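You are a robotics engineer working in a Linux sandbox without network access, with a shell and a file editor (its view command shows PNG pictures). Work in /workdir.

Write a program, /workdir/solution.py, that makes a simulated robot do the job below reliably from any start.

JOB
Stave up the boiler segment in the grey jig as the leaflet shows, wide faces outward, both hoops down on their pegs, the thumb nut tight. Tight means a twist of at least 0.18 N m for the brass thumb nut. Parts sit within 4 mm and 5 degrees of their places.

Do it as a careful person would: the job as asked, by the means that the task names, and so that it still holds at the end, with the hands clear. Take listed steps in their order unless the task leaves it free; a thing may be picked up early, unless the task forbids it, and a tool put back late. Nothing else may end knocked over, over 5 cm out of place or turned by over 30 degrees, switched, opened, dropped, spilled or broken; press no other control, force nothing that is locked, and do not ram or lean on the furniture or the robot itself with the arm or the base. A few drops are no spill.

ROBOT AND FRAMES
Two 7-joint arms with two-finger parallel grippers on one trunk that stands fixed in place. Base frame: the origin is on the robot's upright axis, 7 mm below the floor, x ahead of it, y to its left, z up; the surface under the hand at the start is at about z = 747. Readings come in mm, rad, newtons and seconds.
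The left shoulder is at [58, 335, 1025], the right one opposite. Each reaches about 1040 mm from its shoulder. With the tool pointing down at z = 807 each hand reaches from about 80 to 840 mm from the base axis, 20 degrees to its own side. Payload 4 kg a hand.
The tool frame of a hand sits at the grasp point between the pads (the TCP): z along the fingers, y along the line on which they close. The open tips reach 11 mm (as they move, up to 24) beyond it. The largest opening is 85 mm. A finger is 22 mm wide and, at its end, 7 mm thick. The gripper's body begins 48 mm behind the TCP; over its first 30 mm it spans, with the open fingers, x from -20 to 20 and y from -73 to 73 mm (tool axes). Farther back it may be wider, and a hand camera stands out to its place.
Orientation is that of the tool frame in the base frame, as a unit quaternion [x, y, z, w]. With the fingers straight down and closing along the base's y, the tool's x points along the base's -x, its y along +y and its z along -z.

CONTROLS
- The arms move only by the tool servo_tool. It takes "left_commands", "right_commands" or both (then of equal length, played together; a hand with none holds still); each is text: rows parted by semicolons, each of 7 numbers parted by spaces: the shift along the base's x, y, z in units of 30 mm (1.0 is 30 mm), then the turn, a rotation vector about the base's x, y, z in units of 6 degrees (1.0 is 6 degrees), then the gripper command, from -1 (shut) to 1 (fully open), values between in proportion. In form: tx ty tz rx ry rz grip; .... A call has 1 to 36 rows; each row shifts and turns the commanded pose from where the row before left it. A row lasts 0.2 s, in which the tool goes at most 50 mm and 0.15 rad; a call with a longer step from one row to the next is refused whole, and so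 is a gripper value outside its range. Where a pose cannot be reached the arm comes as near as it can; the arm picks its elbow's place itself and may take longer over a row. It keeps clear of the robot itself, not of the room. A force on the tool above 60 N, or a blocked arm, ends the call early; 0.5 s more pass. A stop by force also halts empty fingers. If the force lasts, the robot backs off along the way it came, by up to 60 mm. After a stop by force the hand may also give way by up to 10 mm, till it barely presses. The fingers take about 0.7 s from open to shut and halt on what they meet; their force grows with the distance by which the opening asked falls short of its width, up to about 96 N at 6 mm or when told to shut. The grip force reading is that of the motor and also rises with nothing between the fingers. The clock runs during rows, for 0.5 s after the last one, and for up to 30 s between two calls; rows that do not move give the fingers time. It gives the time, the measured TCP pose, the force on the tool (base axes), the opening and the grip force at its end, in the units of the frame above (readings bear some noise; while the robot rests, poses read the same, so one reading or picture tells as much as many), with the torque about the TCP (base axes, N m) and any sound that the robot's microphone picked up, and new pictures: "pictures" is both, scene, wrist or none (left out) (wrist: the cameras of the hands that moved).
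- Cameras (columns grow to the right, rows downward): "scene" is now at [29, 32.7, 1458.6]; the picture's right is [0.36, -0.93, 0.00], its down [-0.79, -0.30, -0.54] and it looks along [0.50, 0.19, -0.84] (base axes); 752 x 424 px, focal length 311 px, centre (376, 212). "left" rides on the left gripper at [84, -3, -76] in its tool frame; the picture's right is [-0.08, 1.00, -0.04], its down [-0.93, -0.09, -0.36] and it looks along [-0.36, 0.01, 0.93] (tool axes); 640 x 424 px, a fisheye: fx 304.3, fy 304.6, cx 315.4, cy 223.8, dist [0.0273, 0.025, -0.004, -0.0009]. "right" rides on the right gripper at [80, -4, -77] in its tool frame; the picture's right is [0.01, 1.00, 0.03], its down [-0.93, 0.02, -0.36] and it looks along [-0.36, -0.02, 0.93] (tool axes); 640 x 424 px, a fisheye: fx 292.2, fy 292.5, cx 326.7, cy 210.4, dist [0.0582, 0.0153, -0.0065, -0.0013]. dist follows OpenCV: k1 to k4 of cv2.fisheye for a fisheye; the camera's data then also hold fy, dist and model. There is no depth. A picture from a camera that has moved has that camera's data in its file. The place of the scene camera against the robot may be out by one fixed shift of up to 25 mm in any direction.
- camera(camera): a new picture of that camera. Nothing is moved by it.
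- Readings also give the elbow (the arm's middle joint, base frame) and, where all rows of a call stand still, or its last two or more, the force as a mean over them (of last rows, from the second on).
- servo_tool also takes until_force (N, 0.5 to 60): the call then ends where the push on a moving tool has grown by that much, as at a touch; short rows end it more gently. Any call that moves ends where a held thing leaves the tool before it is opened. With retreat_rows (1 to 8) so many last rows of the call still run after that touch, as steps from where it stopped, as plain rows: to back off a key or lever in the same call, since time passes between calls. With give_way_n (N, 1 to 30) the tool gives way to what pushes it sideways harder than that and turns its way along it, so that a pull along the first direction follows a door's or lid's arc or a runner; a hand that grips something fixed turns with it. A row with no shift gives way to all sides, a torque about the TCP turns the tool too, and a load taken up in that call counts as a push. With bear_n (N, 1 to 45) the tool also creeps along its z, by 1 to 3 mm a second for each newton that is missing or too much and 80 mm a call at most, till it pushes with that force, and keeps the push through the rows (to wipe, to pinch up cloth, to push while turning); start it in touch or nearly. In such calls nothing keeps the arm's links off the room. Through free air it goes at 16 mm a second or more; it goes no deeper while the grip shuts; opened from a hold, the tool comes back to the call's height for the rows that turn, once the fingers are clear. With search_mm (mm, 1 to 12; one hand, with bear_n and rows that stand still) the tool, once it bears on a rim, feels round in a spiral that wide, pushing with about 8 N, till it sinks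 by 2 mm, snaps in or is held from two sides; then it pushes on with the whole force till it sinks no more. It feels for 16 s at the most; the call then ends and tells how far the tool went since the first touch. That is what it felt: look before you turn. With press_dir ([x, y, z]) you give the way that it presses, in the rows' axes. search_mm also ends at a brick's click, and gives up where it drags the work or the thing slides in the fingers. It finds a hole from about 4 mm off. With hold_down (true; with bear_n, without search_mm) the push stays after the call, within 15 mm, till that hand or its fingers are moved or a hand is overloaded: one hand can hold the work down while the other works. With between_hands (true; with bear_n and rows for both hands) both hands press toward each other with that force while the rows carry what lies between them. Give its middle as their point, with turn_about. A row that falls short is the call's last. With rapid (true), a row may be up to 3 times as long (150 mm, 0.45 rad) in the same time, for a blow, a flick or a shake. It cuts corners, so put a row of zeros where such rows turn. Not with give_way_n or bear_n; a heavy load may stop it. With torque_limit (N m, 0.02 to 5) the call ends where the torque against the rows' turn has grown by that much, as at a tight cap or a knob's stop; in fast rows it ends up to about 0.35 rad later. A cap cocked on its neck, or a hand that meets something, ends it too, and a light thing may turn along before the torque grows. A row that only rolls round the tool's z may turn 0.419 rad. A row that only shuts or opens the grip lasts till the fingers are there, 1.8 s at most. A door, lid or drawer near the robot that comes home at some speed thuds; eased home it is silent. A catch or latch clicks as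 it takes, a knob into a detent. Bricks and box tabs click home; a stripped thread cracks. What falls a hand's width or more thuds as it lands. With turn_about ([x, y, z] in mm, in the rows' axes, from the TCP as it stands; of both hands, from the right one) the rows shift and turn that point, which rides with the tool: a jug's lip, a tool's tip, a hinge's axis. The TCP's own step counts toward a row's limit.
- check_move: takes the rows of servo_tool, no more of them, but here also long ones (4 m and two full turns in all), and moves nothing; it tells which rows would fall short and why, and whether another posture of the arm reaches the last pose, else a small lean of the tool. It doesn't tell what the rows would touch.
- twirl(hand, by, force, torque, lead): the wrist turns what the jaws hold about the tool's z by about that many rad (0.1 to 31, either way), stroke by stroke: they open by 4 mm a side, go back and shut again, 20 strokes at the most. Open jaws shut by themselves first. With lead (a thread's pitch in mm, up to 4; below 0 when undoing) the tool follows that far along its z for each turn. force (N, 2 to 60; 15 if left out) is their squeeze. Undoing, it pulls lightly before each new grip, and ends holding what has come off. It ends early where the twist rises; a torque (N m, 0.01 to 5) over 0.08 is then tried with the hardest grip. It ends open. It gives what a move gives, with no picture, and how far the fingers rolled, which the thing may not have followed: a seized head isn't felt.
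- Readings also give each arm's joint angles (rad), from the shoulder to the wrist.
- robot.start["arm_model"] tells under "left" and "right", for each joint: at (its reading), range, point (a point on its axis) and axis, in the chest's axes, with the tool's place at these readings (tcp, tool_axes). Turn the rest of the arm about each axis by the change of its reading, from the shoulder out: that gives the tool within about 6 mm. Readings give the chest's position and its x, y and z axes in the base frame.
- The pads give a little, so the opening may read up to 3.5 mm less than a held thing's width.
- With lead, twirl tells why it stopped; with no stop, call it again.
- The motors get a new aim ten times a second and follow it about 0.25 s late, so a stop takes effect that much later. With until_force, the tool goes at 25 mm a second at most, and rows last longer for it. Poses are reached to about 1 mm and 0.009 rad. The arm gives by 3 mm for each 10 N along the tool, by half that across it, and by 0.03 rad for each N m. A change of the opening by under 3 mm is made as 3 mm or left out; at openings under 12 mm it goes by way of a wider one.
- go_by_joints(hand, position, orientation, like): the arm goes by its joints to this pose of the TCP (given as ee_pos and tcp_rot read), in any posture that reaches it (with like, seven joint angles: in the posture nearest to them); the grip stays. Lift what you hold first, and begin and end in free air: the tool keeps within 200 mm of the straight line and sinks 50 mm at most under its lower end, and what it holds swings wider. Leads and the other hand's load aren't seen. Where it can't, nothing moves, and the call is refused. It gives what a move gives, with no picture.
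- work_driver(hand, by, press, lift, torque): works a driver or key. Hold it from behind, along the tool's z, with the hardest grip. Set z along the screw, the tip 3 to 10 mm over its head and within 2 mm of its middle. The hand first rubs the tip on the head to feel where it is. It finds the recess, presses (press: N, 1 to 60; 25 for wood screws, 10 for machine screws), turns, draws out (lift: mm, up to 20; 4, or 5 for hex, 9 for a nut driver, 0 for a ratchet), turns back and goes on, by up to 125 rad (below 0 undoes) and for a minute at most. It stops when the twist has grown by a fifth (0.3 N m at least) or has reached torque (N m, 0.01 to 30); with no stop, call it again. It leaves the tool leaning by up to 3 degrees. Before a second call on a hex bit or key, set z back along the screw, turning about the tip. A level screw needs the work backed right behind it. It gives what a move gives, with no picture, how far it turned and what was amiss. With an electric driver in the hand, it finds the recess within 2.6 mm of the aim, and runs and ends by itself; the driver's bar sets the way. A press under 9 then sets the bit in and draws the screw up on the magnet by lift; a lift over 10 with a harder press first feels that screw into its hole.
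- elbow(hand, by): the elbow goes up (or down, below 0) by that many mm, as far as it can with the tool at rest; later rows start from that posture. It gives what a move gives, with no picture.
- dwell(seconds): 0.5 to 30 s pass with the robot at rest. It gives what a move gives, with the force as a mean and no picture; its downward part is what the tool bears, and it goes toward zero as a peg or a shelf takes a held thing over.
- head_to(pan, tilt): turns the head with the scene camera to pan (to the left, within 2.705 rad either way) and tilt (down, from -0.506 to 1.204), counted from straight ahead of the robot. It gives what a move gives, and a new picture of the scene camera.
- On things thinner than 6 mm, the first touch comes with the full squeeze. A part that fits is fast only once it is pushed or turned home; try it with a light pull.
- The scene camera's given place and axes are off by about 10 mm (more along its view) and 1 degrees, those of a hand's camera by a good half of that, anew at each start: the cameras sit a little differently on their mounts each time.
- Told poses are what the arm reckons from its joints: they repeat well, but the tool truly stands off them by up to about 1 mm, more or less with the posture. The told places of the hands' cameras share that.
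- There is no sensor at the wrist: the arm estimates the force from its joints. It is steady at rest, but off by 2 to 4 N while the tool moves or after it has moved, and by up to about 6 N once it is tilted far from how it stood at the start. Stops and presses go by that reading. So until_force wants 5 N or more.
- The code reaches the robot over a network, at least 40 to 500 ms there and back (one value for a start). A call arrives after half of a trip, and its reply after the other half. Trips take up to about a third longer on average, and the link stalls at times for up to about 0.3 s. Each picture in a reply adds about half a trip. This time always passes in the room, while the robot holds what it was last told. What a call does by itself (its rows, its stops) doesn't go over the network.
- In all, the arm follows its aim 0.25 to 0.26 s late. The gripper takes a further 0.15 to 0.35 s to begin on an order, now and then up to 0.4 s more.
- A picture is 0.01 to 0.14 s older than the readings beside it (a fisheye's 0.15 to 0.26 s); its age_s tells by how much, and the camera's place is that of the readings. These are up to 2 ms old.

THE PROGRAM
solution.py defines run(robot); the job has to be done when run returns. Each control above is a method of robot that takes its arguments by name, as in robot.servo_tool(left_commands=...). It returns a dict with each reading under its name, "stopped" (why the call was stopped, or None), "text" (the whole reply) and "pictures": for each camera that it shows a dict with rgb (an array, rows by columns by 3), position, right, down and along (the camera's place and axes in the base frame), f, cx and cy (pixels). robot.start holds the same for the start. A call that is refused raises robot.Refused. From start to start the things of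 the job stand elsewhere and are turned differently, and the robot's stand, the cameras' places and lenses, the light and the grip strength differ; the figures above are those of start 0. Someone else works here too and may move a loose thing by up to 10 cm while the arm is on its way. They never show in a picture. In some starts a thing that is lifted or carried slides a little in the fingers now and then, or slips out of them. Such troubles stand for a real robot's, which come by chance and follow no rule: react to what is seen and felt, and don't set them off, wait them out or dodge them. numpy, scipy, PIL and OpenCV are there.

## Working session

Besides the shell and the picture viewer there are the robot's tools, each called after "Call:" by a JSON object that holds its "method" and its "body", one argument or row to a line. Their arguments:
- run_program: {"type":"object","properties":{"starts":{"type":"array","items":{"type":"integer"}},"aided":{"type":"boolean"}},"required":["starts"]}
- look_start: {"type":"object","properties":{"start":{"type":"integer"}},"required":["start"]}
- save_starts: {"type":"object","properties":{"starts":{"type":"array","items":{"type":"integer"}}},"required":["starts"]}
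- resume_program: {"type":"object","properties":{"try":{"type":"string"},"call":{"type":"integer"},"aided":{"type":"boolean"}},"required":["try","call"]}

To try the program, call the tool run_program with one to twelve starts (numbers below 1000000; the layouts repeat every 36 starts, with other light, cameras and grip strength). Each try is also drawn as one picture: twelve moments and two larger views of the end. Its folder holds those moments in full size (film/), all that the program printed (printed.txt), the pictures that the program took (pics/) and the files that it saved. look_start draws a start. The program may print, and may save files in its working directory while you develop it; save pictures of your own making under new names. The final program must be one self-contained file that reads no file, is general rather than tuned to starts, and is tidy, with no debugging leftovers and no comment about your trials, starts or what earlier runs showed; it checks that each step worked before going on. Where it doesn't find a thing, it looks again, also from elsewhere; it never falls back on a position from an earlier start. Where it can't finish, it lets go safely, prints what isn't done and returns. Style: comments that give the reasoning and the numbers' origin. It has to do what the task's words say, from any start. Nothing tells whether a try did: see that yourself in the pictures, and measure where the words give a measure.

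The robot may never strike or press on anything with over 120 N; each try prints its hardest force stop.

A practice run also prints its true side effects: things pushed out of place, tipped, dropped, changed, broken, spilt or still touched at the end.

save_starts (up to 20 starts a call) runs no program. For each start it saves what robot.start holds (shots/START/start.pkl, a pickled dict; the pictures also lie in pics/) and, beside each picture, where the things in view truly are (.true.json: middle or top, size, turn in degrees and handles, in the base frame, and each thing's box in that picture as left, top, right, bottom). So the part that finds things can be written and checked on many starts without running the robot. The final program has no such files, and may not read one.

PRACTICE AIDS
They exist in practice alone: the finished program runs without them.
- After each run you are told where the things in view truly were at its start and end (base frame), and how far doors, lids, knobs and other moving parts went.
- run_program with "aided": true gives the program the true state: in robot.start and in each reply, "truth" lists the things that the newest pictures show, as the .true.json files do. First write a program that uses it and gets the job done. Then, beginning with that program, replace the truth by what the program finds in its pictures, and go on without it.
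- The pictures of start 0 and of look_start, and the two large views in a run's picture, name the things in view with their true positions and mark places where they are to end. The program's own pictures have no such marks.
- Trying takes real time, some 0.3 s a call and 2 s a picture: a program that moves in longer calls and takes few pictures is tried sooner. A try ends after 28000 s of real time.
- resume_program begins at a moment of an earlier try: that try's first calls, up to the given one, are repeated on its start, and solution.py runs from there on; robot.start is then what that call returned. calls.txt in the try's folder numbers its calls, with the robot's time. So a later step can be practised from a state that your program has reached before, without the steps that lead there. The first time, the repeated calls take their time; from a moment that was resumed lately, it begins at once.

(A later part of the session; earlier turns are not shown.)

Call:
{"method": "run_program", "body": {
  "starts": [92,107,102,74,84,86,76,79,80,88,105,96]
}}

```text
start 92: the program ran to its end; ended at 1311 s after 479 calls; force stops 0; side effects: none; picture: runs/032_start92/film.png
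truly, at the start (base frame, mm): bossed former middle [647.0, 371.0, 752.0], turned -114.0 degrees; bossed former middle [414.0, 163.0, 752.0], turned 26.0 degrees; long spacer sleeve middle [776.0, 314.0, 766.0], turned 60.0 degrees; bevelled stave middle [718.0, 316.0, 788.0], turned -133.0 degrees; bevelled stave middle [694.0, 290.0, 788.0], turned -133.0 degrees; bevelled stave middle [671.0, 265.0, 788.0], turned -133.0 degrees; bevelled stave middle [749.0, 287.0, 788.0], turned -133.0 degrees; bevelled stave middle [725.0, 261.0, 788.0], turned -133.0 degrees; bevelled stave middle [701.0, 236.0, 788.0], turned -133.0 degrees; bevelled stave middle [474.0, 57.0, 788.0], turned -133.0 degrees; bevelled stave middle [450.0, 32.0, 788.0], turned -133.0 degrees; bevelled stave middle [426.0, 6.0, 788.0], turned -133.0 degrees; bevelled stave middle [505.0, 28.0, 788.0], turned -133.0 degrees; bevelled stave middle [481.0, 3.0, 788.0], turned -133.0 degrees; bevelled stave middle [457.0, -23.0, 788.0], turned -133.0 degrees; clamping hoop middle [776.0, 205.0, 747.0], turned -129.0 degrees
truly, at the end (base frame, mm): bossed former middle [595.0, 140.0, 843.0], turned 48.0 degrees; bevelled stave middle [635.0, 152.0, 798.0], turned 107.0 degrees; bevelled stave middle [565.0, 168.0, 798.0], turned -133.0 degrees; bevelled stave middle [583.0, 180.0, 798.0], turned -163.0 degrees; bevelled stave middle [624.0, 170.0, 798.0], turned 137.0 degrees; bevelled stave middle [605.0, 180.0, 798.0], turned 167.0 degrees; bevelled stave middle [568.0, 109.0, 798.0], turned -42.0 degrees; bevelled stave middle [636.0, 130.0, 798.0], turned 77.0 degrees; bevelled stave middle [608.0, 100.0, 798.0], turned 17.0 degrees; bevelled stave middle [556.0, 127.0, 798.0], turned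 -72.0 degrees; bevelled stave middle [587.0, 99.0, 798.0], turned -12.0 degrees; bevelled stave middle [626.0, 111.0, 798.0], turned 47.0 degrees; bevelled stave middle [555.0, 148.0, 798.0], turned -103.0 degrees; clamping hoop middle [595.0, 140.0, 817.0], turned -133.0 degrees; clamping hoop middle [596.0, 139.0, 789.0], turned 137.0 degrees; brass thumb nut middle [595.0, 140.0, 864.0], turned 141.0 degrees

start 107: the program ran to its end; ended at 1043 s after 440 calls; force stops 0; side effects: none; picture: runs/032_start107/film.png
truly, at the start (base frame, mm): bossed former middle [646.0, 246.0, 746.0], turned -8.0 degrees; bossed former middle [406.0, -29.0, 746.0], turned -90.0 degrees; long spacer sleeve middle [643.0, 141.0, 760.0], turned -56.0 degrees; bevelled stave middle [735.0, 155.0, 783.0], turned -134.0 degrees; bevelled stave middle [710.0, 129.0, 783.0], turned -134.0 degrees; bevelled stave middle [685.0, 103.0, 783.0], turned -134.0 degrees; bevelled stave middle [767.0, 125.0, 783.0], turned -134.0 degrees; bevelled stave middle [742.0, 99.0, 783.0], turned -134.0 degrees; bevelled stave middle [717.0, 73.0, 783.0], turned -134.0 degrees; bevelled stave middle [488.0, -101.0, 783.0], turned -134.0 degrees; bevelled stave middle [463.0, -127.0, 783.0], turned -134.0 degrees; bevelled stave middle [438.0, -153.0, 783.0], turned -134.0 degrees; bevelled stave middle [519.0, -132.0, 783.0], turned -134.0 degrees; bevelled stave middle [494.0, -157.0, 783.0], turned -134.0 degrees; bevelled stave middle [470.0, -183.0, 783.0], turned -134.0 degrees; clamping hoop middle [826.0, 31.0, 740.0], turned -118.0 degrees
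truly, at the end (base frame, mm): bossed former middle [610.0, -21.0, 840.0], turned -65.0 degrees; bevelled stave middle [598.0, 21.0, 793.0], turned -164.0 degrees; bevelled stave middle [639.0, 10.0, 793.0], turned 136.0 degrees; bevelled stave middle [579.0, 9.0, 793.0], turned -134.0 degrees; bevelled stave middle [620.0, 21.0, 793.0], turned 166.0 degrees; bevelled stave middle [652.0, -31.0, 793.0], turned 77.0 degrees; bevelled stave middle [651.0, -8.0, 793.0], turned 106.0 degrees; bevelled stave middle [622.0, -63.0, 793.0], turned 16.0 degrees; bevelled stave middle [568.0, -10.0, 793.0], turned -104.0 degrees; bevelled stave middle [568.0, -33.0, 793.0], turned -74.0 degrees; bevelled stave middle [580.0, -52.0, 793.0], turned -44.0 degrees; bevelled stave middle [641.0, -51.0, 793.0], turned 46.0 degrees; bevelled stave middle [600.0, -63.0, 793.0], turned -14.0 degrees; clamping hoop middle [610.0, -21.0, 813.0], turned -134.0 degrees; clamping hoop middle [610.0, -21.0, 785.0], turned 136.0 degrees; brass thumb nut middle [609.0, -21.0, 862.0], turned -30.0 degrees

start 102: the program ran to its end; ended at 1284 s after 453 calls; force stops 0; side effects: none; picture: runs/032_start102/film.png
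truly, at the start (base frame, mm): bossed former middle [425.0, 31.0, 757.0], turned -27.0 degrees; bossed former middle [367.0, -62.0, 757.0], turned -50.0 degrees; long spacer sleeve middle [509.0, 138.0, 771.0], turned 85.0 degrees; bevelled stave middle [756.0, 204.0, 794.0], turned -133.0 degrees; bevelled stave middle [732.0, 178.0, 794.0], turned -133.0 degrees; bevelled stave middle [708.0, 152.0, 794.0], turned -133.0 degrees; bevelled stave middle [788.0, 175.0, 794.0], turned -133.0 degrees; bevelled stave middle [764.0, 149.0, 794.0], turned -133.0 degrees; bevelled stave middle [740.0, 123.0, 794.0], turned -133.0 degrees; bevelled stave middle [513.0, -56.0, 794.0], turned -133.0 degrees; bevelled stave middle [489.0, -82.0, 794.0], turned -133.0 degrees; bevelled stave middle [465.0, -108.0, 794.0], turned -133.0 degrees; bevelled stave middle [545.0, -85.0, 794.0], turned -133.0 degrees; bevelled stave middle [521.0, -111.0, 794.0], turned -133.0 degrees; bevelled stave middle [497.0, -137.0, 794.0], turned -133.0 degrees; clamping hoop middle [868.0, 47.0, 751.0], turned -124.0 degrees
truly, at the end (base frame, mm): bossed former middle [634.0, 27.0, 850.0], turned -55.0 degrees; bevelled stave middle [675.0, 39.0, 804.0], turned 107.0 degrees; bevelled stave middle [664.0, 58.0, 804.0], turned 136.0 degrees; bevelled stave middle [603.0, 57.0, 804.0], turned -134.0 degrees; bevelled stave middle [645.0, 68.0, 804.0], turned 166.0 degrees; bevelled stave middle [676.0, 17.0, 804.0], turned 77.0 degrees; bevelled stave middle [622.0, 68.0, 804.0], turned -164.0 degrees; bevelled stave middle [647.0, -15.0, 804.0], turned 17.0 degrees; bevelled stave middle [666.0, -2.0, 804.0], turned 47.0 degrees; bevelled stave middle [593.0, 37.0, 804.0], turned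 -104.0 degrees; bevelled stave middle [605.0, -5.0, 804.0], turned -44.0 degrees; bevelled stave middle [625.0, -16.0, 804.0], turned -13.0 degrees; bevelled stave middle [593.0, 14.0, 804.0], turned -74.0 degrees; clamping hoop middle [635.0, 27.0, 823.0], turned -133.0 degrees; clamping hoop middle [634.0, 26.0, 795.0], turned 136.0 degrees; brass thumb nut middle [634.0, 27.0, 872.0], turned 103.0 degrees

start 74: the program ran to its end; ended at 1221 s after 435 calls; force stops 0; side effects: none; picture: runs/032_start74/film.png
truly, at the start (base frame, mm): bossed former middle [674.0, 245.0, 745.0], turned 102.0 degrees; bossed former middle [336.0, -66.0, 745.0], turned 107.0 degrees; long spacer sleeve middle [650.0, -114.0, 759.0], turned -124.0 degrees; bevelled stave middle [757.0, 176.0, 781.0], turned -142.0 degrees; bevelled stave middle [729.0, 154.0, 781.0], turned -142.0 degrees; bevelled stave middle [701.0, 132.0, 781.0], turned -142.0 degrees; bevelled stave middle [784.0, 142.0, 781.0], turned -142.0 degrees; bevelled stave middle [756.0, 120.0, 781.0], turned -142.0 degrees; bevelled stave middle [728.0, 98.0, 781.0], turned -142.0 degrees; bevelled stave middle [477.0, -44.0, 781.0], turned -142.0 degrees; bevelled stave middle [449.0, -66.0, 781.0], turned -142.0 degrees; bevelled stave middle [422.0, -88.0, 781.0], turned -142.0 degrees; bevelled stave middle [504.0, -78.0, 781.0], turned -142.0 degrees; bevelled stave middle [476.0, -100.0, 781.0], turned -142.0 degrees; bevelled stave middle [448.0, -122.0, 781.0], turned -142.0 degrees; clamping hoop middle [799.0, 22.0, 739.0], turned 130.0 degrees
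truly, at the end (base frame, mm): bossed former middle [609.0, 19.0, 837.0], turned 139.0 degrees; bevelled stave middle [625.0, 59.0, 791.0], turned 158.0 degrees; bevelled stave middle [643.0, 45.0, 791.0], turned 128.0 degrees; bevelled stave middle [583.0, 52.0, 791.0], turned -142.0 degrees; bevelled stave middle [649.0, 4.0, 791.0], turned 68.0 degrees; bevelled stave middle [602.0, 61.0, 791.0], turned -171.0 degrees; bevelled stave middle [651.0, 25.0, 791.0], turned 98.0 degrees; bevelled stave middle [636.0, -14.0, 791.0], turned 39.0 degrees; bevelled stave middle [616.0, -23.0, 791.0], turned 9.0 degrees; bevelled stave middle [575.0, -7.0, 791.0], turned -51.0 degrees; bevelled stave middle [594.0, -20.0, 791.0], turned -22.0 degrees; bevelled stave middle [570.0, 35.0, 791.0], turned -111.0 degrees; bevelled stave middle [567.0, 13.0, 791.0], turned -82.0 degrees; clamping hoop middle [609.0, 20.0, 810.0], turned -141.0 degrees; clamping hoop middle [609.0, 19.0, 783.0], turned 128.0 degrees; brass thumb nut middle [609.0, 19.0, 859.0], turned -112.0 degrees

start 84: the program ran to its end; ended at 1418 s after 512 calls; force stops 0; side effects: none; picture: runs/032_start84/film.png
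truly, at the start (base frame, mm): bossed former middle [636.0, 205.0, 757.0], turned -105.0 degrees; bossed former middle [357.0, -69.0, 757.0], turned -163.0 degrees; long spacer sleeve middle [584.0, 151.0, 771.0], turned -2.0 degrees; bevelled stave middle [732.0, 178.0, 794.0], turned -136.0 degrees; bevelled stave middle [707.0, 153.0, 794.0], turned -136.0 degrees; bevelled stave middle [681.0, 128.0, 794.0], turned -136.0 degrees; bevelled stave middle [763.0, 147.0, 794.0], turned -136.0 degrees; bevelled stave middle [737.0, 122.0, 794.0], turned -136.0 degrees; bevelled stave middle [712.0, 97.0, 794.0], turned -136.0 degrees; bevelled stave middle [478.0, -70.0, 794.0], turned -136.0 degrees; bevelled stave middle [452.0, -95.0, 794.0], turned -136.0 degrees; bevelled stave middle [427.0, -120.0, 794.0], turned -136.0 degrees; bevelled stave middle [508.0, -102.0, 794.0], turned -136.0 degrees; bevelled stave middle [482.0, -126.0, 794.0], turned -136.0 degrees; bevelled stave middle [457.0, -151.0, 794.0], turned -136.0 degrees; clamping hoop middle [815.0, 65.0, 751.0], turned -142.0 degrees
truly, at the end (base frame, mm): bossed former middle [602.0, 6.0, 850.0], turned -135.0 degrees; bevelled stave middle [592.0, 48.0, 803.0], turned -166.0 degrees; bevelled stave middle [633.0, 36.0, 803.0], turned 134.0 degrees; bevelled stave middle [573.0, 38.0, 803.0], turned -136.0 degrees; bevelled stave middle [643.0, -5.0, 803.0], turned 74.0 degrees; bevelled stave middle [643.0, 17.0, 803.0], turned 103.0 degrees; bevelled stave middle [614.0, 47.0, 803.0], turned 163.0 degrees; bevelled stave middle [632.0, -24.0, 803.0], turned 45.0 degrees; bevelled stave middle [613.0, -35.0, 803.0], turned 14.0 degrees; bevelled stave middle [572.0, -24.0, 804.0],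 turned -47.0 degrees; bevelled stave middle [560.0, -4.0, 803.0], turned -75.0 degrees; bevelled stave middle [561.0, 18.0, 803.0], turned -106.0 degrees; bevelled stave middle [591.0, -35.0, 803.0], turned -15.0 degrees; clamping hoop middle [603.0, 6.0, 822.0], turned -136.0 degrees; clamping hoop middle [601.0, 6.0, 795.0], turned 134.0 degrees; brass thumb nut middle [602.0, 6.0, 872.0], turned -138.0 degrees

start 86: the program ran to its end; ended at 1081 s after 445 calls; force stops 0; side effects: none; picture: runs/032_start86/film.png
truly, at the start (base frame, mm): bossed former middle [514.0, 75.0, 742.0], turned -46.0 degrees; bossed former middle [396.0, -75.0, 742.0], turned -20.0 degrees; long spacer sleeve middle [449.0, 12.0, 755.0], turned -135.0 degrees; bevelled stave middle [739.0, 137.0, 777.0], turned -136.0 degrees; bevelled stave middle [715.0, 114.0, 777.0], turned -136.0 degrees; bevelled stave middle [690.0, 90.0, 777.0], turned -136.0 degrees; bevelled stave middle [768.0, 108.0, 777.0], turned -136.0 degrees; bevelled stave middle [743.0, 84.0, 777.0], turned -136.0 degrees; bevelled stave middle [719.0, 61.0, 777.0], turned -136.0 degrees; bevelled stave middle [483.0, -110.0, 777.0], turned -136.0 degrees; bevelled stave middle [459.0, -134.0, 777.0], turned -136.0 degrees; bevelled stave middle [434.0, -157.0, 777.0], turned -136.0 degrees; bevelled stave middle [512.0, -140.0, 777.0], turned -136.0 degrees; bevelled stave middle [487.0, -163.0, 777.0], turned -136.0 degrees; bevelled stave middle [463.0, -187.0, 777.0], turned -136.0 degrees; clamping hoop middle [800.0, 22.0, 737.0], turned -141.0 degrees
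truly, at the end (base frame, mm): bossed former middle [608.0, -32.0, 830.0], turned 14.0 degrees; bevelled stave middle [599.0, 8.0, 786.0], turned -166.0 degrees; bevelled stave middle [638.0, -4.0, 786.0], turned 133.0 degrees; bevelled stave middle [580.0, -3.0, 786.0], turned -136.0 degrees; bevelled stave middle [647.0, -43.0, 786.0], turned 74.0 degrees; bevelled stave middle [620.0, 7.0, 786.0], turned 162.0 degrees; bevelled stave middle [648.0, -22.0, 786.0], turned 104.0 degrees; bevelled stave middle [637.0, -61.0, 786.0], turned 44.0 degrees; bevelled stave middle [619.0, -71.0, 786.0], turned 15.0 degrees; bevelled stave middle [598.0, -71.0, 786.0], turned -16.0 degrees; bevelled stave middle [579.0, -61.0, 786.0], turned -46.0 degrees; bevelled stave middle [569.0, -43.0, 786.0], turned -75.0 degrees; bevelled stave middle [569.0, -21.0, 786.0], turned -106.0 degrees; clamping hoop middle [608.0, -32.0, 778.0], turned 135.0 degrees; clamping hoop middle [608.0, -32.0, 804.0], turned -136.0 degrees; brass thumb nut middle [608.0, -32.0, 851.0], turned -19.0 degrees

start 76: the program ran to its end; ended at 1050 s after 443 calls; force stops 0; side effects: none; picture: runs/032_start76/film.png
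truly, at the start (base frame, mm): bossed former middle [627.0, 58.0, 743.0], turned -31.0 degrees; bossed former middle [346.0, -152.0, 743.0], turned -116.0 degrees; long spacer sleeve middle [372.0, -68.0, 756.0], turned -65.0 degrees; bevelled stave middle [712.0, 9.0, 779.0], turned -140.0 degrees; bevelled stave middle [685.0, -13.0, 779.0], turned -140.0 degrees; bevelled stave middle [658.0, -35.0, 779.0], turned -140.0 degrees; bevelled stave middle [739.0, -23.0, 779.0], turned -140.0 degrees; bevelled stave middle [712.0, -45.0, 779.0], turned -140.0 degrees; bevelled stave middle [685.0, -68.0, 779.0], turned -140.0 degrees; bevelled stave middle [438.0, -218.0, 779.0], turned -140.0 degrees; bevelled stave middle [411.0, -240.0, 779.0], turned -140.0 degrees; bevelled stave middle [384.0, -262.0, 779.0], turned -140.0 degrees; bevelled stave middle [465.0, -251.0, 779.0], turned -140.0 degrees; bevelled stave middle [438.0, -273.0, 779.0], turned -140.0 degrees; bevelled stave middle [411.0, -295.0, 779.0], turned -140.0 degrees; clamping hoop middle [790.0, -161.0, 737.0], turned -132.0 degrees
truly, at the end (base frame, mm): bossed former middle [568.0, -150.0, 756.0], turned -31.0 degrees; bossed former middle [568.0, -150.0, 834.0], turned -140.0 degrees; long spacer sleeve middle [568.0, -150.0, 795.0], turned -62.0 degrees; bevelled stave middle [527.0, -157.0, 788.0], turned -81.0 degrees; bevelled stave middle [582.0, -111.0, 788.0], turned 160.0 degrees; bevelled stave middle [542.0, -118.0, 788.0], turned -140.0 degrees; bevelled stave middle [595.0, -182.0, 788.0], turned 40.0 degrees; bevelled stave middle [529.0, -136.0, 788.0], turned -111.0 degrees; bevelled stave middle [561.0, -109.0, 788.0], turned -170.0 degrees; bevelled stave middle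 [554.0, -190.0, 788.0], turned -20.0 degrees; bevelled stave middle [609.0, -142.0, 788.0], turned 101.0 degrees; bevelled stave middle [600.0, -123.0, 788.0], turned 131.0 degrees; bevelled stave middle [536.0, -177.0, 788.0], turned -50.0 degrees; bevelled stave middle [576.0, -191.0, 788.0], turned 10.0 degrees; clamping hoop middle [568.0, -150.0, 807.0], turned -141.0 degrees; clamping hoop middle [568.0, -151.0, 780.0], turned -50.0 degrees

start 79: the program ran to its end; ended at 1425 s after 525 calls; force stops 0; side effects: none; picture: runs/032_start79/film.png
truly, at the start (base frame, mm): bossed former middle [575.0, 235.0, 755.0], turned 130.0 degrees; bossed former middle [370.0, -36.0, 755.0], turned 113.0 degrees; long spacer sleeve middle [701.0, -103.0, 769.0], turned -112.0 degrees; bevelled stave middle [736.0, 218.0, 792.0], turned -128.0 degrees; bevelled stave middle [714.0, 191.0, 792.0], turned -128.0 degrees; bevelled stave middle [693.0, 163.0, 792.0], turned -128.0 degrees; bevelled stave middle [770.0, 192.0, 792.0], turned -128.0 degrees; bevelled stave middle [748.0, 164.0, 792.0], turned -128.0 degrees; bevelled stave middle [726.0, 136.0, 792.0], turned -128.0 degrees; bevelled stave middle [515.0, -61.0, 792.0], turned -128.0 degrees; bevelled stave middle [493.0, -88.0, 792.0], turned -128.0 degrees; bevelled stave middle [471.0, -116.0, 792.0], turned -128.0 degrees; bevelled stave middle [549.0, -87.0, 792.0], turned -128.0 degrees; bevelled stave middle [527.0, -115.0, 792.0], turned -128.0 degrees; bevelled stave middle [505.0, -143.0, 792.0], turned -128.0 degrees; clamping hoop middle [834.0, 132.0, 750.0], turned -108.0 degrees
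truly, at the end (base frame, mm): bossed former middle [629.0, 32.0, 847.0], turned 142.0 degrees; bevelled stave middle [635.0, 74.0, 801.0], turned 172.0 degrees; bevelled stave middle [655.0, 66.0, 801.0], turned 142.0 degrees; bevelled stave middle [596.0, 58.0, 801.0], turned -128.0 degrees; bevelled stave middle [668.0, 48.0, 801.0], turned 112.0 degrees; bevelled stave middle [662.0, 6.0, 801.0], turned 52.0 degrees; bevelled stave middle [613.0, 71.0, 801.0], turned -158.0 degrees; bevelled stave middle [645.0, -8.0, 801.0], turned 22.0 degrees; bevelled stave middle [671.0, 26.0, 801.0], turned 82.0 degrees; bevelled stave middle [590.0, 16.0, 802.0], turned -67.0 degrees; bevelled stave middle [586.0, 38.0, 801.0], turned -98.0 degrees; bevelled stave middle [624.0, -10.0, 801.0], turned -8.0 degrees; bevelled stave middle [603.0, -2.0, 801.0], turned -37.0 degrees; clamping hoop middle [629.0, 32.0, 820.0], turned -128.0 degrees; clamping hoop middle [629.0, 31.0, 793.0], turned 141.0 degrees; brass thumb nut middle [629.0, 32.0, 869.0], turned 99.0 degrees

start 80: the program ran to its end; ended at 1638 s after 655 calls; force stops 0; side effects: none; picture: runs/032_start80/film.png
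truly, at the start (base frame, mm): bossed former middle [658.0, 326.0, 743.0], turned 153.0 degrees; bossed former middle [409.0, 111.0, 743.0], turned 9.0 degrees; long spacer sleeve middle [566.0, 289.0, 756.0], turned 57.0 degrees; bevelled stave middle [733.0, 281.0, 778.0], turned -133.0 degrees; bevelled stave middle [710.0, 256.0, 778.0], turned -133.0 degrees; bevelled stave middle [687.0, 232.0, 778.0], turned -133.0 degrees; bevelled stave middle [763.0, 253.0, 778.0], turned -133.0 degrees; bevelled stave middle [740.0, 228.0, 778.0], turned -133.0 degrees; bevelled stave middle [717.0, 204.0, 778.0], turned -133.0 degrees; bevelled stave middle [491.0, 19.0, 778.0], turned -133.0 degrees; bevelled stave middle [469.0, -6.0, 778.0], turned -133.0 degrees; bevelled stave middle [446.0, -30.0, 778.0], turned -133.0 degrees; bevelled stave middle [521.0, -9.0, 778.0], turned -133.0 degrees; bevelled stave middle [499.0, -33.0, 778.0], turned -133.0 degrees; bevelled stave middle [476.0, -58.0, 778.0], turned -133.0 degrees; clamping hoop middle [814.0, 142.0, 738.0], turned -106.0 degrees
truly, at the end (base frame, mm): bossed former middle [612.0, 105.0, 831.0], turned 43.0 degrees; bevelled stave middle [640.0, 134.0, 787.0], turned 136.0 degrees; bevelled stave middle [651.0, 116.0, 787.0], turned 107.0 degrees; bevelled stave middle [585.0, 74.0, 787.0], turned -42.0 degrees; bevelled stave middle [622.0, 144.0, 787.0], turned 166.0 degrees; bevelled stave middle [651.0, 96.0, 787.0], turned 77.0 degrees; bevelled stave middle [600.0, 143.0, 787.0], turned -161.0 degrees; bevelled stave middle [642.0, 77.0, 787.0], turned 47.0 degrees; bevelled stave middle [581.0, 131.0, 787.0], turned -131.0 degrees; bevelled stave middle [624.0, 66.0, 787.0], turned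 18.0 degrees; bevelled stave middle [572.0, 112.0, 787.0], turned -101.0 degrees; bevelled stave middle [573.0, 92.0, 787.0], turned -72.0 degrees; bevelled stave middle [604.0, 65.0, 787.0], turned -11.0 degrees; clamping hoop middle [612.0, 105.0, 805.0], turned -133.0 degrees; clamping hoop middle [612.0, 105.0, 779.0], turned 137.0 degrees; brass thumb nut middle [612.0, 105.0, 852.0], turned -177.0 degrees

start 88: the program ran to its end; ended at 1289 s after 532 calls; force stops 0; side effects: none; picture: runs/032_start88/film.png
truly, at the start (base frame, mm): bossed former middle [519.0, 83.0, 758.0], turned 46.0 degrees; bossed former middle [305.0, -116.0, 758.0], turned -8.0 degrees; long spacer sleeve middle [386.0, -103.0, 772.0], turned -128.0 degrees; bevelled stave middle [680.0, 76.0, 794.0], turned -136.0 degrees; bevelled stave middle [654.0, 52.0, 794.0], turned -136.0 degrees; bevelled stave middle [629.0, 27.0, 794.0], turned -136.0 degrees; bevelled stave middle [710.0, 45.0, 794.0], turned -136.0 degrees; bevelled stave middle [684.0, 21.0, 794.0], turned -136.0 degrees; bevelled stave middle [659.0, -4.0, 794.0], turned -136.0 degrees; bevelled stave middle [423.0, -171.0, 794.0], turned -136.0 degrees; bevelled stave middle [398.0, -195.0, 794.0], turned -136.0 degrees; bevelled stave middle [372.0, -220.0, 794.0], turned -136.0 degrees; bevelled stave middle [454.0, -202.0, 794.0], turned -136.0 degrees; bevelled stave middle [428.0, -227.0, 794.0], turned -136.0 degrees; bevelled stave middle [402.0, -251.0, 794.0], turned -136.0 degrees; clamping hoop middle [675.0, -204.0, 752.0], turned 32.0 degrees
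truly, at the end (base frame, mm): bossed former middle [548.0, -95.0, 851.0], turned 24.0 degrees; bevelled stave middle [560.0, -54.0, 804.0], turned 164.0 degrees; bevelled stave middle [538.0, -53.0, 804.0], turned -166.0 degrees; bevelled stave middle [507.0, -83.0, 804.0], turned -107.0 degrees; bevelled stave middle [578.0, -125.0, 804.0], turned 44.0 degrees; bevelled stave middle [519.0, -64.0, 804.0], turned -136.0 degrees; bevelled stave middle [579.0, -65.0, 804.0], turned 134.0 degrees; bevelled stave middle [517.0, -125.0, 804.0], turned -46.0 degrees; bevelled stave middle [589.0, -106.0, 804.0], turned 74.0 degrees; bevelled stave middle [590.0, -84.0, 804.0], turned 104.0 degrees; bevelled stave middle [506.0, -105.0, 804.0], turned -77.0 degrees; bevelled stave middle [536.0, -136.0, 804.0], turned -16.0 degrees; bevelled stave middle [558.0, -137.0, 804.0], turned 14.0 degrees; clamping hoop middle [548.0, -95.0, 823.0], turned 44.0 degrees; clamping hoop middle [548.0, -95.0, 796.0], turned 135.0 degrees; brass thumb nut middle [548.0, -95.0, 873.0], turned -14.0 degrees

start 105: the program ran to its end; ended at 1117 s after 443 calls; force stops 0; side effects: none; picture: runs/032_start105/film.png
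truly, at the start (base frame, mm): bossed former middle [310.0, 512.0, 755.0], turned -7.0 degrees; bossed former middle [296.0, 154.0, 755.0], turned -33.0 degrees; long spacer sleeve middle [556.0, 302.0, 768.0], turned -166.0 degrees; bevelled stave middle [426.0, 523.0, 790.0], turned -93.0 degrees; bevelled stave middle [424.0, 489.0, 790.0], turned -93.0 degrees; bevelled stave middle [422.0, 455.0, 790.0], turned -93.0 degrees; bevelled stave middle [467.0, 521.0, 790.0], turned -93.0 degrees; bevelled stave middle [466.0, 487.0, 790.0], turned -93.0 degrees; bevelled stave middle [464.0, 453.0, 790.0], turned -93.0 degrees; bevelled stave middle [408.0, 168.0, 790.0], turned -93.0 degrees; bevelled stave middle [407.0, 133.0, 790.0], turned -93.0 degrees; bevelled stave middle [405.0, 99.0, 790.0], turned -93.0 degrees; bevelled stave middle [450.0, 166.0, 790.0], turned -93.0 degrees; bevelled stave middle [448.0, 131.0, 790.0], turned -93.0 degrees; bevelled stave middle [447.0, 97.0, 790.0], turned -93.0 degrees; clamping hoop middle [579.0, 499.0, 749.0], turned -92.0 degrees
truly, at the end (base frame, mm): bossed former middle [446.0, 310.0, 844.0], turned 29.0 degrees; bevelled stave middle [483.0, 329.0, 800.0], turned 117.0 degrees; bevelled stave middle [448.0, 351.0, 800.0], turned 177.0 degrees; bevelled stave middle [481.0, 287.0, 800.0], turned 57.0 degrees; bevelled stave middle [488.0, 307.0, 800.0], turned 87.0 degrees; bevelled stave middle [428.0, 346.0, 800.0], turned -153.0 degrees; bevelled stave middle [468.0, 344.0, 800.0], turned 147.0 degrees; bevelled stave middle [411.0, 290.0, 800.0], turned -61.0 degrees; bevelled stave middle [445.0, 268.0, 800.0], turned -3.0 degrees; bevelled stave middle [425.0, 274.0, 800.0], turned -32.0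 degrees; bevelled stave middle [412.0, 332.0, 800.0], turned -123.0 degrees; bevelled stave middle [406.0, 312.0, 800.0], turned -93.0 degrees; bevelled stave middle [465.0, 273.0, 800.0], turned 27.0 degrees; clamping hoop middle [446.0, 310.0, 791.0], turned 177.0 degrees; clamping hoop middle [447.0, 309.0, 818.0], turned -93.0 degrees; brass thumb nut middle [446.0, 310.0, 865.0], turned 171.0 degrees

start 96: the program ran to its end; ended at 1488 s after 561 calls; force stops 0; side effects: none; picture: runs/032_start96/film.png
truly, at the start (base frame, mm): bossed former middle [614.0, 292.0, 762.0], turned -43.0 degrees; bossed former middle [426.0, 9.0, 762.0], turned -175.0 degrees; long spacer sleeve middle [749.0, 1.0, 775.0], turned -58.0 degrees; bevelled stave middle [762.0, 283.0, 798.0], turned -129.0 degrees; bevelled stave middle [740.0, 256.0, 798.0], turned -129.0 degrees; bevelled stave middle [718.0, 228.0, 798.0], turned -129.0 degrees; bevelled stave middle [795.0, 256.0, 798.0], turned -129.0 degrees; bevelled stave middle [773.0, 229.0, 798.0], turned -129.0 degrees; bevelled stave middle [751.0, 201.0, 798.0], turned -129.0 degrees; bevelled stave middle [539.0, 6.0, 798.0], turned -129.0 degrees; bevelled stave middle [517.0, -22.0, 798.0], turned -129.0 degrees; bevelled stave middle [495.0, -49.0, 798.0], turned -129.0 degrees; bevelled stave middle [572.0, -21.0, 798.0], turned -129.0 degrees; bevelled stave middle [550.0, -49.0, 798.0], turned -129.0 degrees; bevelled stave middle [528.0, -76.0, 798.0], turned -129.0 degrees; clamping hoop middle [854.0, 189.0, 756.0], turned -128.0 degrees
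truly, at the end (base frame, mm): bossed former middle [653.0, 98.0, 854.0], turned 61.0 degrees; bevelled stave middle [693.0, 113.0, 808.0], turned 111.0 degrees; bevelled stave middle [680.0, 130.0, 808.0], turned 140.0 degrees; bevelled stave middle [621.0, 125.0, 808.0], turned -127.0 degrees; bevelled stave middle [695.0, 91.0, 808.0], turned 81.0 degrees; bevelled stave middle [660.0, 139.0, 808.0], turned 170.0 degrees; bevelled stave middle [639.0, 137.0, 808.0], turned -160.0 degrees; bevelled stave middle [669.0, 58.0, 808.0], turned 21.0 degrees; bevelled stave middle [686.0, 71.0, 808.0], turned 51.0 degrees; bevelled stave middle [627.0, 64.0, 808.0], turned -39.0 degrees; bevelled stave middle [647.0, 56.0, 808.0], turned -9.0 degrees; bevelled stave middle [611.0, 104.0, 808.0], turned -99.0 degrees; bevelled stave middle [614.0, 83.0, 808.0], turned -69.0 degrees; clamping hoop middle [653.0, 97.0, 799.0], turned 140.0 degrees; clamping hoop middle [653.0, 98.0, 826.0], turned -129.0 degrees; brass thumb nut middle [653.0, 97.0, 875.0], turned 26.0 degrees
Trying again, since go_by_joints was refused: it found no way there; nothing moved.
Setting the load down on the spot, since go_by_joints was refused: it found no way there; nothing moved.
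Trying again, since go_by_joints was refused: it found no way there; nothing moved.
Setting the load down on the spot, since go_by_joints was refused: it found no way there; nothing moved.
Trying again, since go_by_joints was refused: it found no way there; nothing moved.
```

```bash
cd /workdir/dev && ./sm 032 | cut -c1-230
```

```text
== 032_start102 1283.3 s cpu 58.814 ring0.49 ring0.72 ring0.72
#271 stave l6 c0.75 h t0.4 low(0.3,0.7,0.6) c0.93
  I stave 0.0 > 0.72 [-0.5 43.5 59.2] z [-0.0 -0.0 1. ] 
  I stave 0.0 > 0.72 [21.4 37.5 59.4] z [-0. -0. 1.] 
#379 hoop l45 RELAY(200,125,0) c0.82 h0.58 (set_down touch)
#435 thumb r0 c0.75 h0.42 (put_nut touch) tw17.1 tw12.7 tw8.74! c0.76
== 032_start105 1117.4 s cpu 50.472 ring0.70 ring0.58 ring0.58
#272 stave l0 c0.77 h t0.4 low(0.8,1.4,10.9) FEEL[0.7, 0.3, -10.4] low(-0.1,0.9,0.3) c1.0
#321 hoop l10 c0.81 h0.55 low(0.6,-0.1,0.4) z48 press(-0.3,2.1) z48
#410 thumb r0 RELAY(200,125,0) c0.54 h0.39 (set_down touch)
#424 thumb l0 c0.79 h0.47 (put_nut touch) tw14.3 tw12.5 tw12.5 tw3.35! c0.74
== 032_start107 1043.4 s cpu 55.190 ring0.72 ring0.70 ring0.70
#318 hoop l10 c0.65 h0.59 low(-0.7,-0,60.6) h0.56 z110 press(1.3,2.4) z52 press(1.2,1) z51
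#424 thumb r0 c0.62 h0.37 (put_nut touch) tw17.1 tw12.5 tw7.4! c0.85
== 032_start74 1220.9 s cpu 51.636 ring0.59 ring0.68 ring0.68
#47 sleev l15 c0.7 h0.48 low(0.2,0.1,73.0) FEEL[-0.5, -0.3, -73.6] low(0.4,0,-0.5) c0.74
#101 stave l8 c0.55 STOP(#108 attempt/travel stops so far: 1 stopped in row 7 (left hand): the arm was blocked; th) h t-0.1 low(0.2,0.9,11.7) FEEL[-3.7, 0.0, -10.9] low(0.2,1.1,0.3) c0.68
#145 stave l32 c0.72 h t0.0 low(0.2,0.9,11.5) FEEL[-0.5, 0.9, 0.0] low(0.5,0.8,0.7) c0.8
#225 stave l16 c0.61 h t0.1 low(0.3,0.5,11.0) FEEL[-1.2, -0.1, 0.1] low(0.4,0.1,0.7) c0.94
#419 thumb l0 c0.68 h0.39 STOP(#429 put_nut/carry stops so far: 1 stopped in row 8 (left hand): touch) tw16.4 tw12.5 tw3.63! c0.74
== 032_start76 1049.8 s cpu 50.667 ring0.70 ring0.72 ring0.72
#157 stave r16 RELAY(-100,-135,0) c0.91 h (set_down touch)
  I stave 0.0 > 0.53 [-99. -135.2 44.3] z [-0. 0.0 1. ] 
#320 forme r15 c0.72 h0.6 low(-0.7,0.5,7.9) FEEL[-1.0, 0.0, -6.1] low(-0.2,0.1,0.7) c0.76
#427 thumb r0 c0.65 h0.38 (put_nut touch) tw17.4 tw12.5 tw5.62! c0.71
== 032_start79 1424.6 s cpu 79.576 ring0.68 ring0.53 ring0.62 ring0.62
#121 stave l16 c0.51 STOP(#128 attempt/travel stops so far: 1 stopped in row 8 (left hand): the arm was blocked; th) h t3.2 low(-0.1,0.9,14.3) FEEL[-1.0, -0.3, -0.2] low(0.3,0.9,13.8) h t-0.2 low(1,1,14.1) FEEL
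  ASIDE
 h0.16 STOP(#160 set_down/carry stops so far: 1 stopped in row 16 (left hand): touch)
  I stave 0.0 > 0.14 [-139.9 -133. 46.4] z [0.0 -0.0 1. ] 
  LOST stave [-150. -135. 45.]
  I stave 0.72 > 0.58 [-137.1 -132. 44.9] z [-0. 0.0 1. ] 
#350 stave l0 c0.66 h t0.1 low(0.4,0.4,0.4) c0.78
  STRAIGHTEN 300 [0. -3.6 90.5]
#453 hoop l30 RELAY(200,-135,0) c0.85 h0.56 STOP(#464 set_down/carry stops so far: 1 stopped in row 16 (left hand): touch)
== 032_start80 1638.0 s cpu 249.78 ring0.55 ring0.70 ring0.70
#175 stave l24 c0.83 (attempt SLIP)
  LOST stave [179. -30. 151.]
  I stave 0.77 > 0.71 [90.3 7.2 2.5] z [-0.0 -1. 0. ] 
#282 stave l24 c0.84 h t0.2 low(0.5,0.1,0.4) c1.0
  DRAG stave
 (add touch)
  LOST stave [103. -51. 3.]
  I stave 0.78 > 0.75 [94.3 -48.1 2.6] z [-0.0 -1. 0. ] 
  DRAG stave
 (add touch)
  LOST stave [112. 9. 3.]
  I stave 0.82 > 0.61 [100.8 2. 2.1] z [-0.0 -1. 0.0] 
  DRAG stave
 (add touch)
  LOST stave [103. 62. 3.]
  I stave 0.85 > 0.64 [101.4 54.2 2.2] z [0. -1. 0.] 
#379 stave l2 RELAY(-79,-103,2) c0.98 (attempt touch)
  LOST stave [102. 54. 2.]
  I stave 0.8 > 0.7 [101.4 54.1 2.3] z [-0.0 -1. 0. ] 
#408 stave r2 RELAY(91,112,2) c0.81 (attempt touch)
  LOST stave [102. 55. 2.]
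  I stave 0.78 > 0.74 [101.2 54.1 2.3] z [-0.0 -1. 0. ] 
#439 stave r20 RELAY(-91,-122,2) c0.97 (attempt touch) h (set_down touch)
  I stave 0.0 > 0.74 [-50.4 -135.2 2.7] z [0. -1. 0.] 
#465 stave l32 RELAY(-150,-135,86) c0.95 (attempt touch) h (set_down touch)
  I stave 0.0 > 0.49 [-149.1 -136.9 42.7] z [-0. -0. 1.] 
#489 stave l0 c0.77 h t40.8 h t-0.3 low(-0.2,2.2,15.4) FEEL[-1.5, -0.1, -15.0] low(1.5,2.6,0.3) c0.7
#585 hoop l30 RELAY(150,125,0) c0.78 h0.57(-0.1,-2,-0.8,-0.2,-0.3,-0)
#639 thumb l0 c0.83 h0.47 (put_nut touch) tw15.5 tw12.3 tw5.62! c0.76
== 032_start84 1417.3 s cpu 115.90 ring0.64 ring0.72 ring0.72
#272 stave l0 c0.78 (attempt SLIP)
  LOST stave [-142. -31. 69.]
  I stave 0.75 > 0.68 [-141.9 -31.1 49.4] z [-0. -0.0 1. ] 
#301 stave l1 c0.71 (attempt SLIP)
  LOST stave [-142. -31. 82.]
  I stave 0.75 > 0.71 [-141.9 -31. 49.3] z [0. -0.0 1. ] 
#466 thumb l0 c0.73 (attempt SLIP)
  LOST thumb nut [12. -119. 77.]
  I thumb nut 0.68 > 0.67 [11.8 -127.4 8.6] z [-0.0 -0. 1. ] 
#496 thumb l0 c0.77 h0.39 (put_nut touch) tw13.9 tw12.3 tw8.76! c0.75
== 032_start86 1081.2 s cpu 64.653 ring0.70 ring0.70 ring0.70
#33 forme l30 c0.71 h0.54 (lower heard: thud SLIP)
  LOST former [0. 0. 112.]
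  I former 0.72 > 0.69 [-0.3 0.2 25. ] z [0. -0.0 1. ] 
#218 stave l24 c0.98 h t13.1 low(0.3,-1,0.7) c0.93
#294 stave l6 c0.83 h t-0.3 low(0.4,1,9.5) FEEL[-1.4, 0.3, -0.3] low(0.5,0.4,0.4) c0.71
#428 thumb l0 c0.78 h0.43 (put_nut touch) tw15.8 tw12.3 tw10.6! c0.78
== 032_start88 1288.5 s cpu 116.55 ring0.68 ring0.70 ring0.70
#157 stave r16 RELAY(-50,-135,0) c0.66 h (set_down touch)
  I stave 0.0 > 0.61 [-51. -134.8 44.9] z [0. 0. 1.] 
#275 stave r16 c0.75 (attempt heard: thud SLIP)
  LOST stave [-55. -18. 162.]
  I stave 0.65 > 0.64 [-122.3 57. 2.3] z [0.0 1. 0. ] 
#327 stave l32 RELAY(-100,-135,0) c0.87 (attempt touch) (set_down heard: thud SLIP)
  LOST stave [-100. -136. 71.]
  I stave 0.7 > 0.67 [-45.5 -118. 2.4] z [0. 1. 0.] 
#358 stave l45 RELAY(-100,-135,0) c0.69 (attempt touch) h (set_down touch)
  I stave 0.0 > 0.72 [-101.8 -136. 45.2] z [-0. 0.0 1. ] 
#429 hoop r0 c0.73 h0.57 low(0.6,0.8,58.8) h0.52 z106 press(2.5,1.5) z50
== 032_start92 1310.4 s cpu 78.217 ring0.70 ring0.70 ring0.39
#233 stave l16 c0.81 h t0.0 low(0.7,0.6,10.6) FEEL[-0.3, 1.1, -0.1] low(-0.2,1.2,0.4) c0.96
#320 hoop l10 c0.0
  LOST hoop [152. 100. 7.]
#344 hoop l10 c0.72 h0.58 low(1.1,0,58.2) h0.55 z105 press(2.1,2.4) z50 press(1.3,0.3) z49
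#451 thumb l30 RELAY(200,125,0) c0.72 h0.45
#463 thumb l0 c0.78 h0.42 (put_nut touch) tw13.9 tw12.5 tw5.44! c0.71
== 032_start96 1487.8 s cpu 113.86 ring0.68 ring0.72 ring0.72
#33 forme l30 c0.77 (attempt SLIP)
  LOST former [-1. -0. 160.]
  I former 0.71 > 0.66 [-33. -97.4 12. ] z [0. 0. -1.] 
#110 stave l24 c0.86 h t5.3 low(-0.7,0.1,0.6) c0.9
#148 stave l16 c0.88 h t9.8 low(-0.8,-0.2,0.5) c0.84
#302 stave l6 c0.83 h t2.2 low(-0.3,1.4,6.5) FEEL[-1.0, 0.6, -0.4] low(-0.9,1,0.1) c0.62
#330 forme l60 RELAY(187,-137,40) c0.72
  PRINT Trying again, since go_by_joints was refused: it found no way there; nothing moved.
  ASIDE
  PRINT Setting the load down on the spot, since go_by_joints was refused: it found no way there; nothing moved.
 (attempt touch)
#344 forme l60 RELAY(137,-137,40) c0.8
  PRINT Trying again, since go_by_joints was refused: it found no way there; nothing moved.
  ASIDE
  PRINT Setting the load down on the spot, since go_by_joints was refused: it found no way there; nothing moved.
 (attempt touch)
#357 forme l45 RELAY(87,-137,40) c0.65 STOP(#364 set_down/travel left hand out of reach, approached as far as the arm can: row 10 (row) STOP(#365 travel/rise_clear left hand out of reach, approached as far as t
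  PRINT Trying again, since go_by_joints was refused: it found no way there; nothing moved.
  ASIDE
 h0.57 (set_down touch) STOP(#380 look_at/travel left hand out of reach, approached as far as the arm can: row 15 (row)
  I former 0.0 > 0.63 [99.6 -135.1 12.2] z [-0.0 0. -1. ] 
#384 forme l45 RELAY(213,-133,40) c0.69 h0.55 (set_down touch)
  I former 0.0 > 0.62 [199.9 -134.6 39.4] z [1. 0. -0.0] 
#427 hoop r40 c0.8
  LOST hoop [-198. 100. 8.]
#500 hoop r0 c0.61 h0.49(1.1,0.5,-2.5,0,-0.6,-0) low(-0.4,0.5,1.7) z78 press(-0,0.6) z77
#544 thumb l0 c0.78 h0.43 (put_nut touch) tw13.7 tw12.5 tw12.5 tw2.49! c0.74
```

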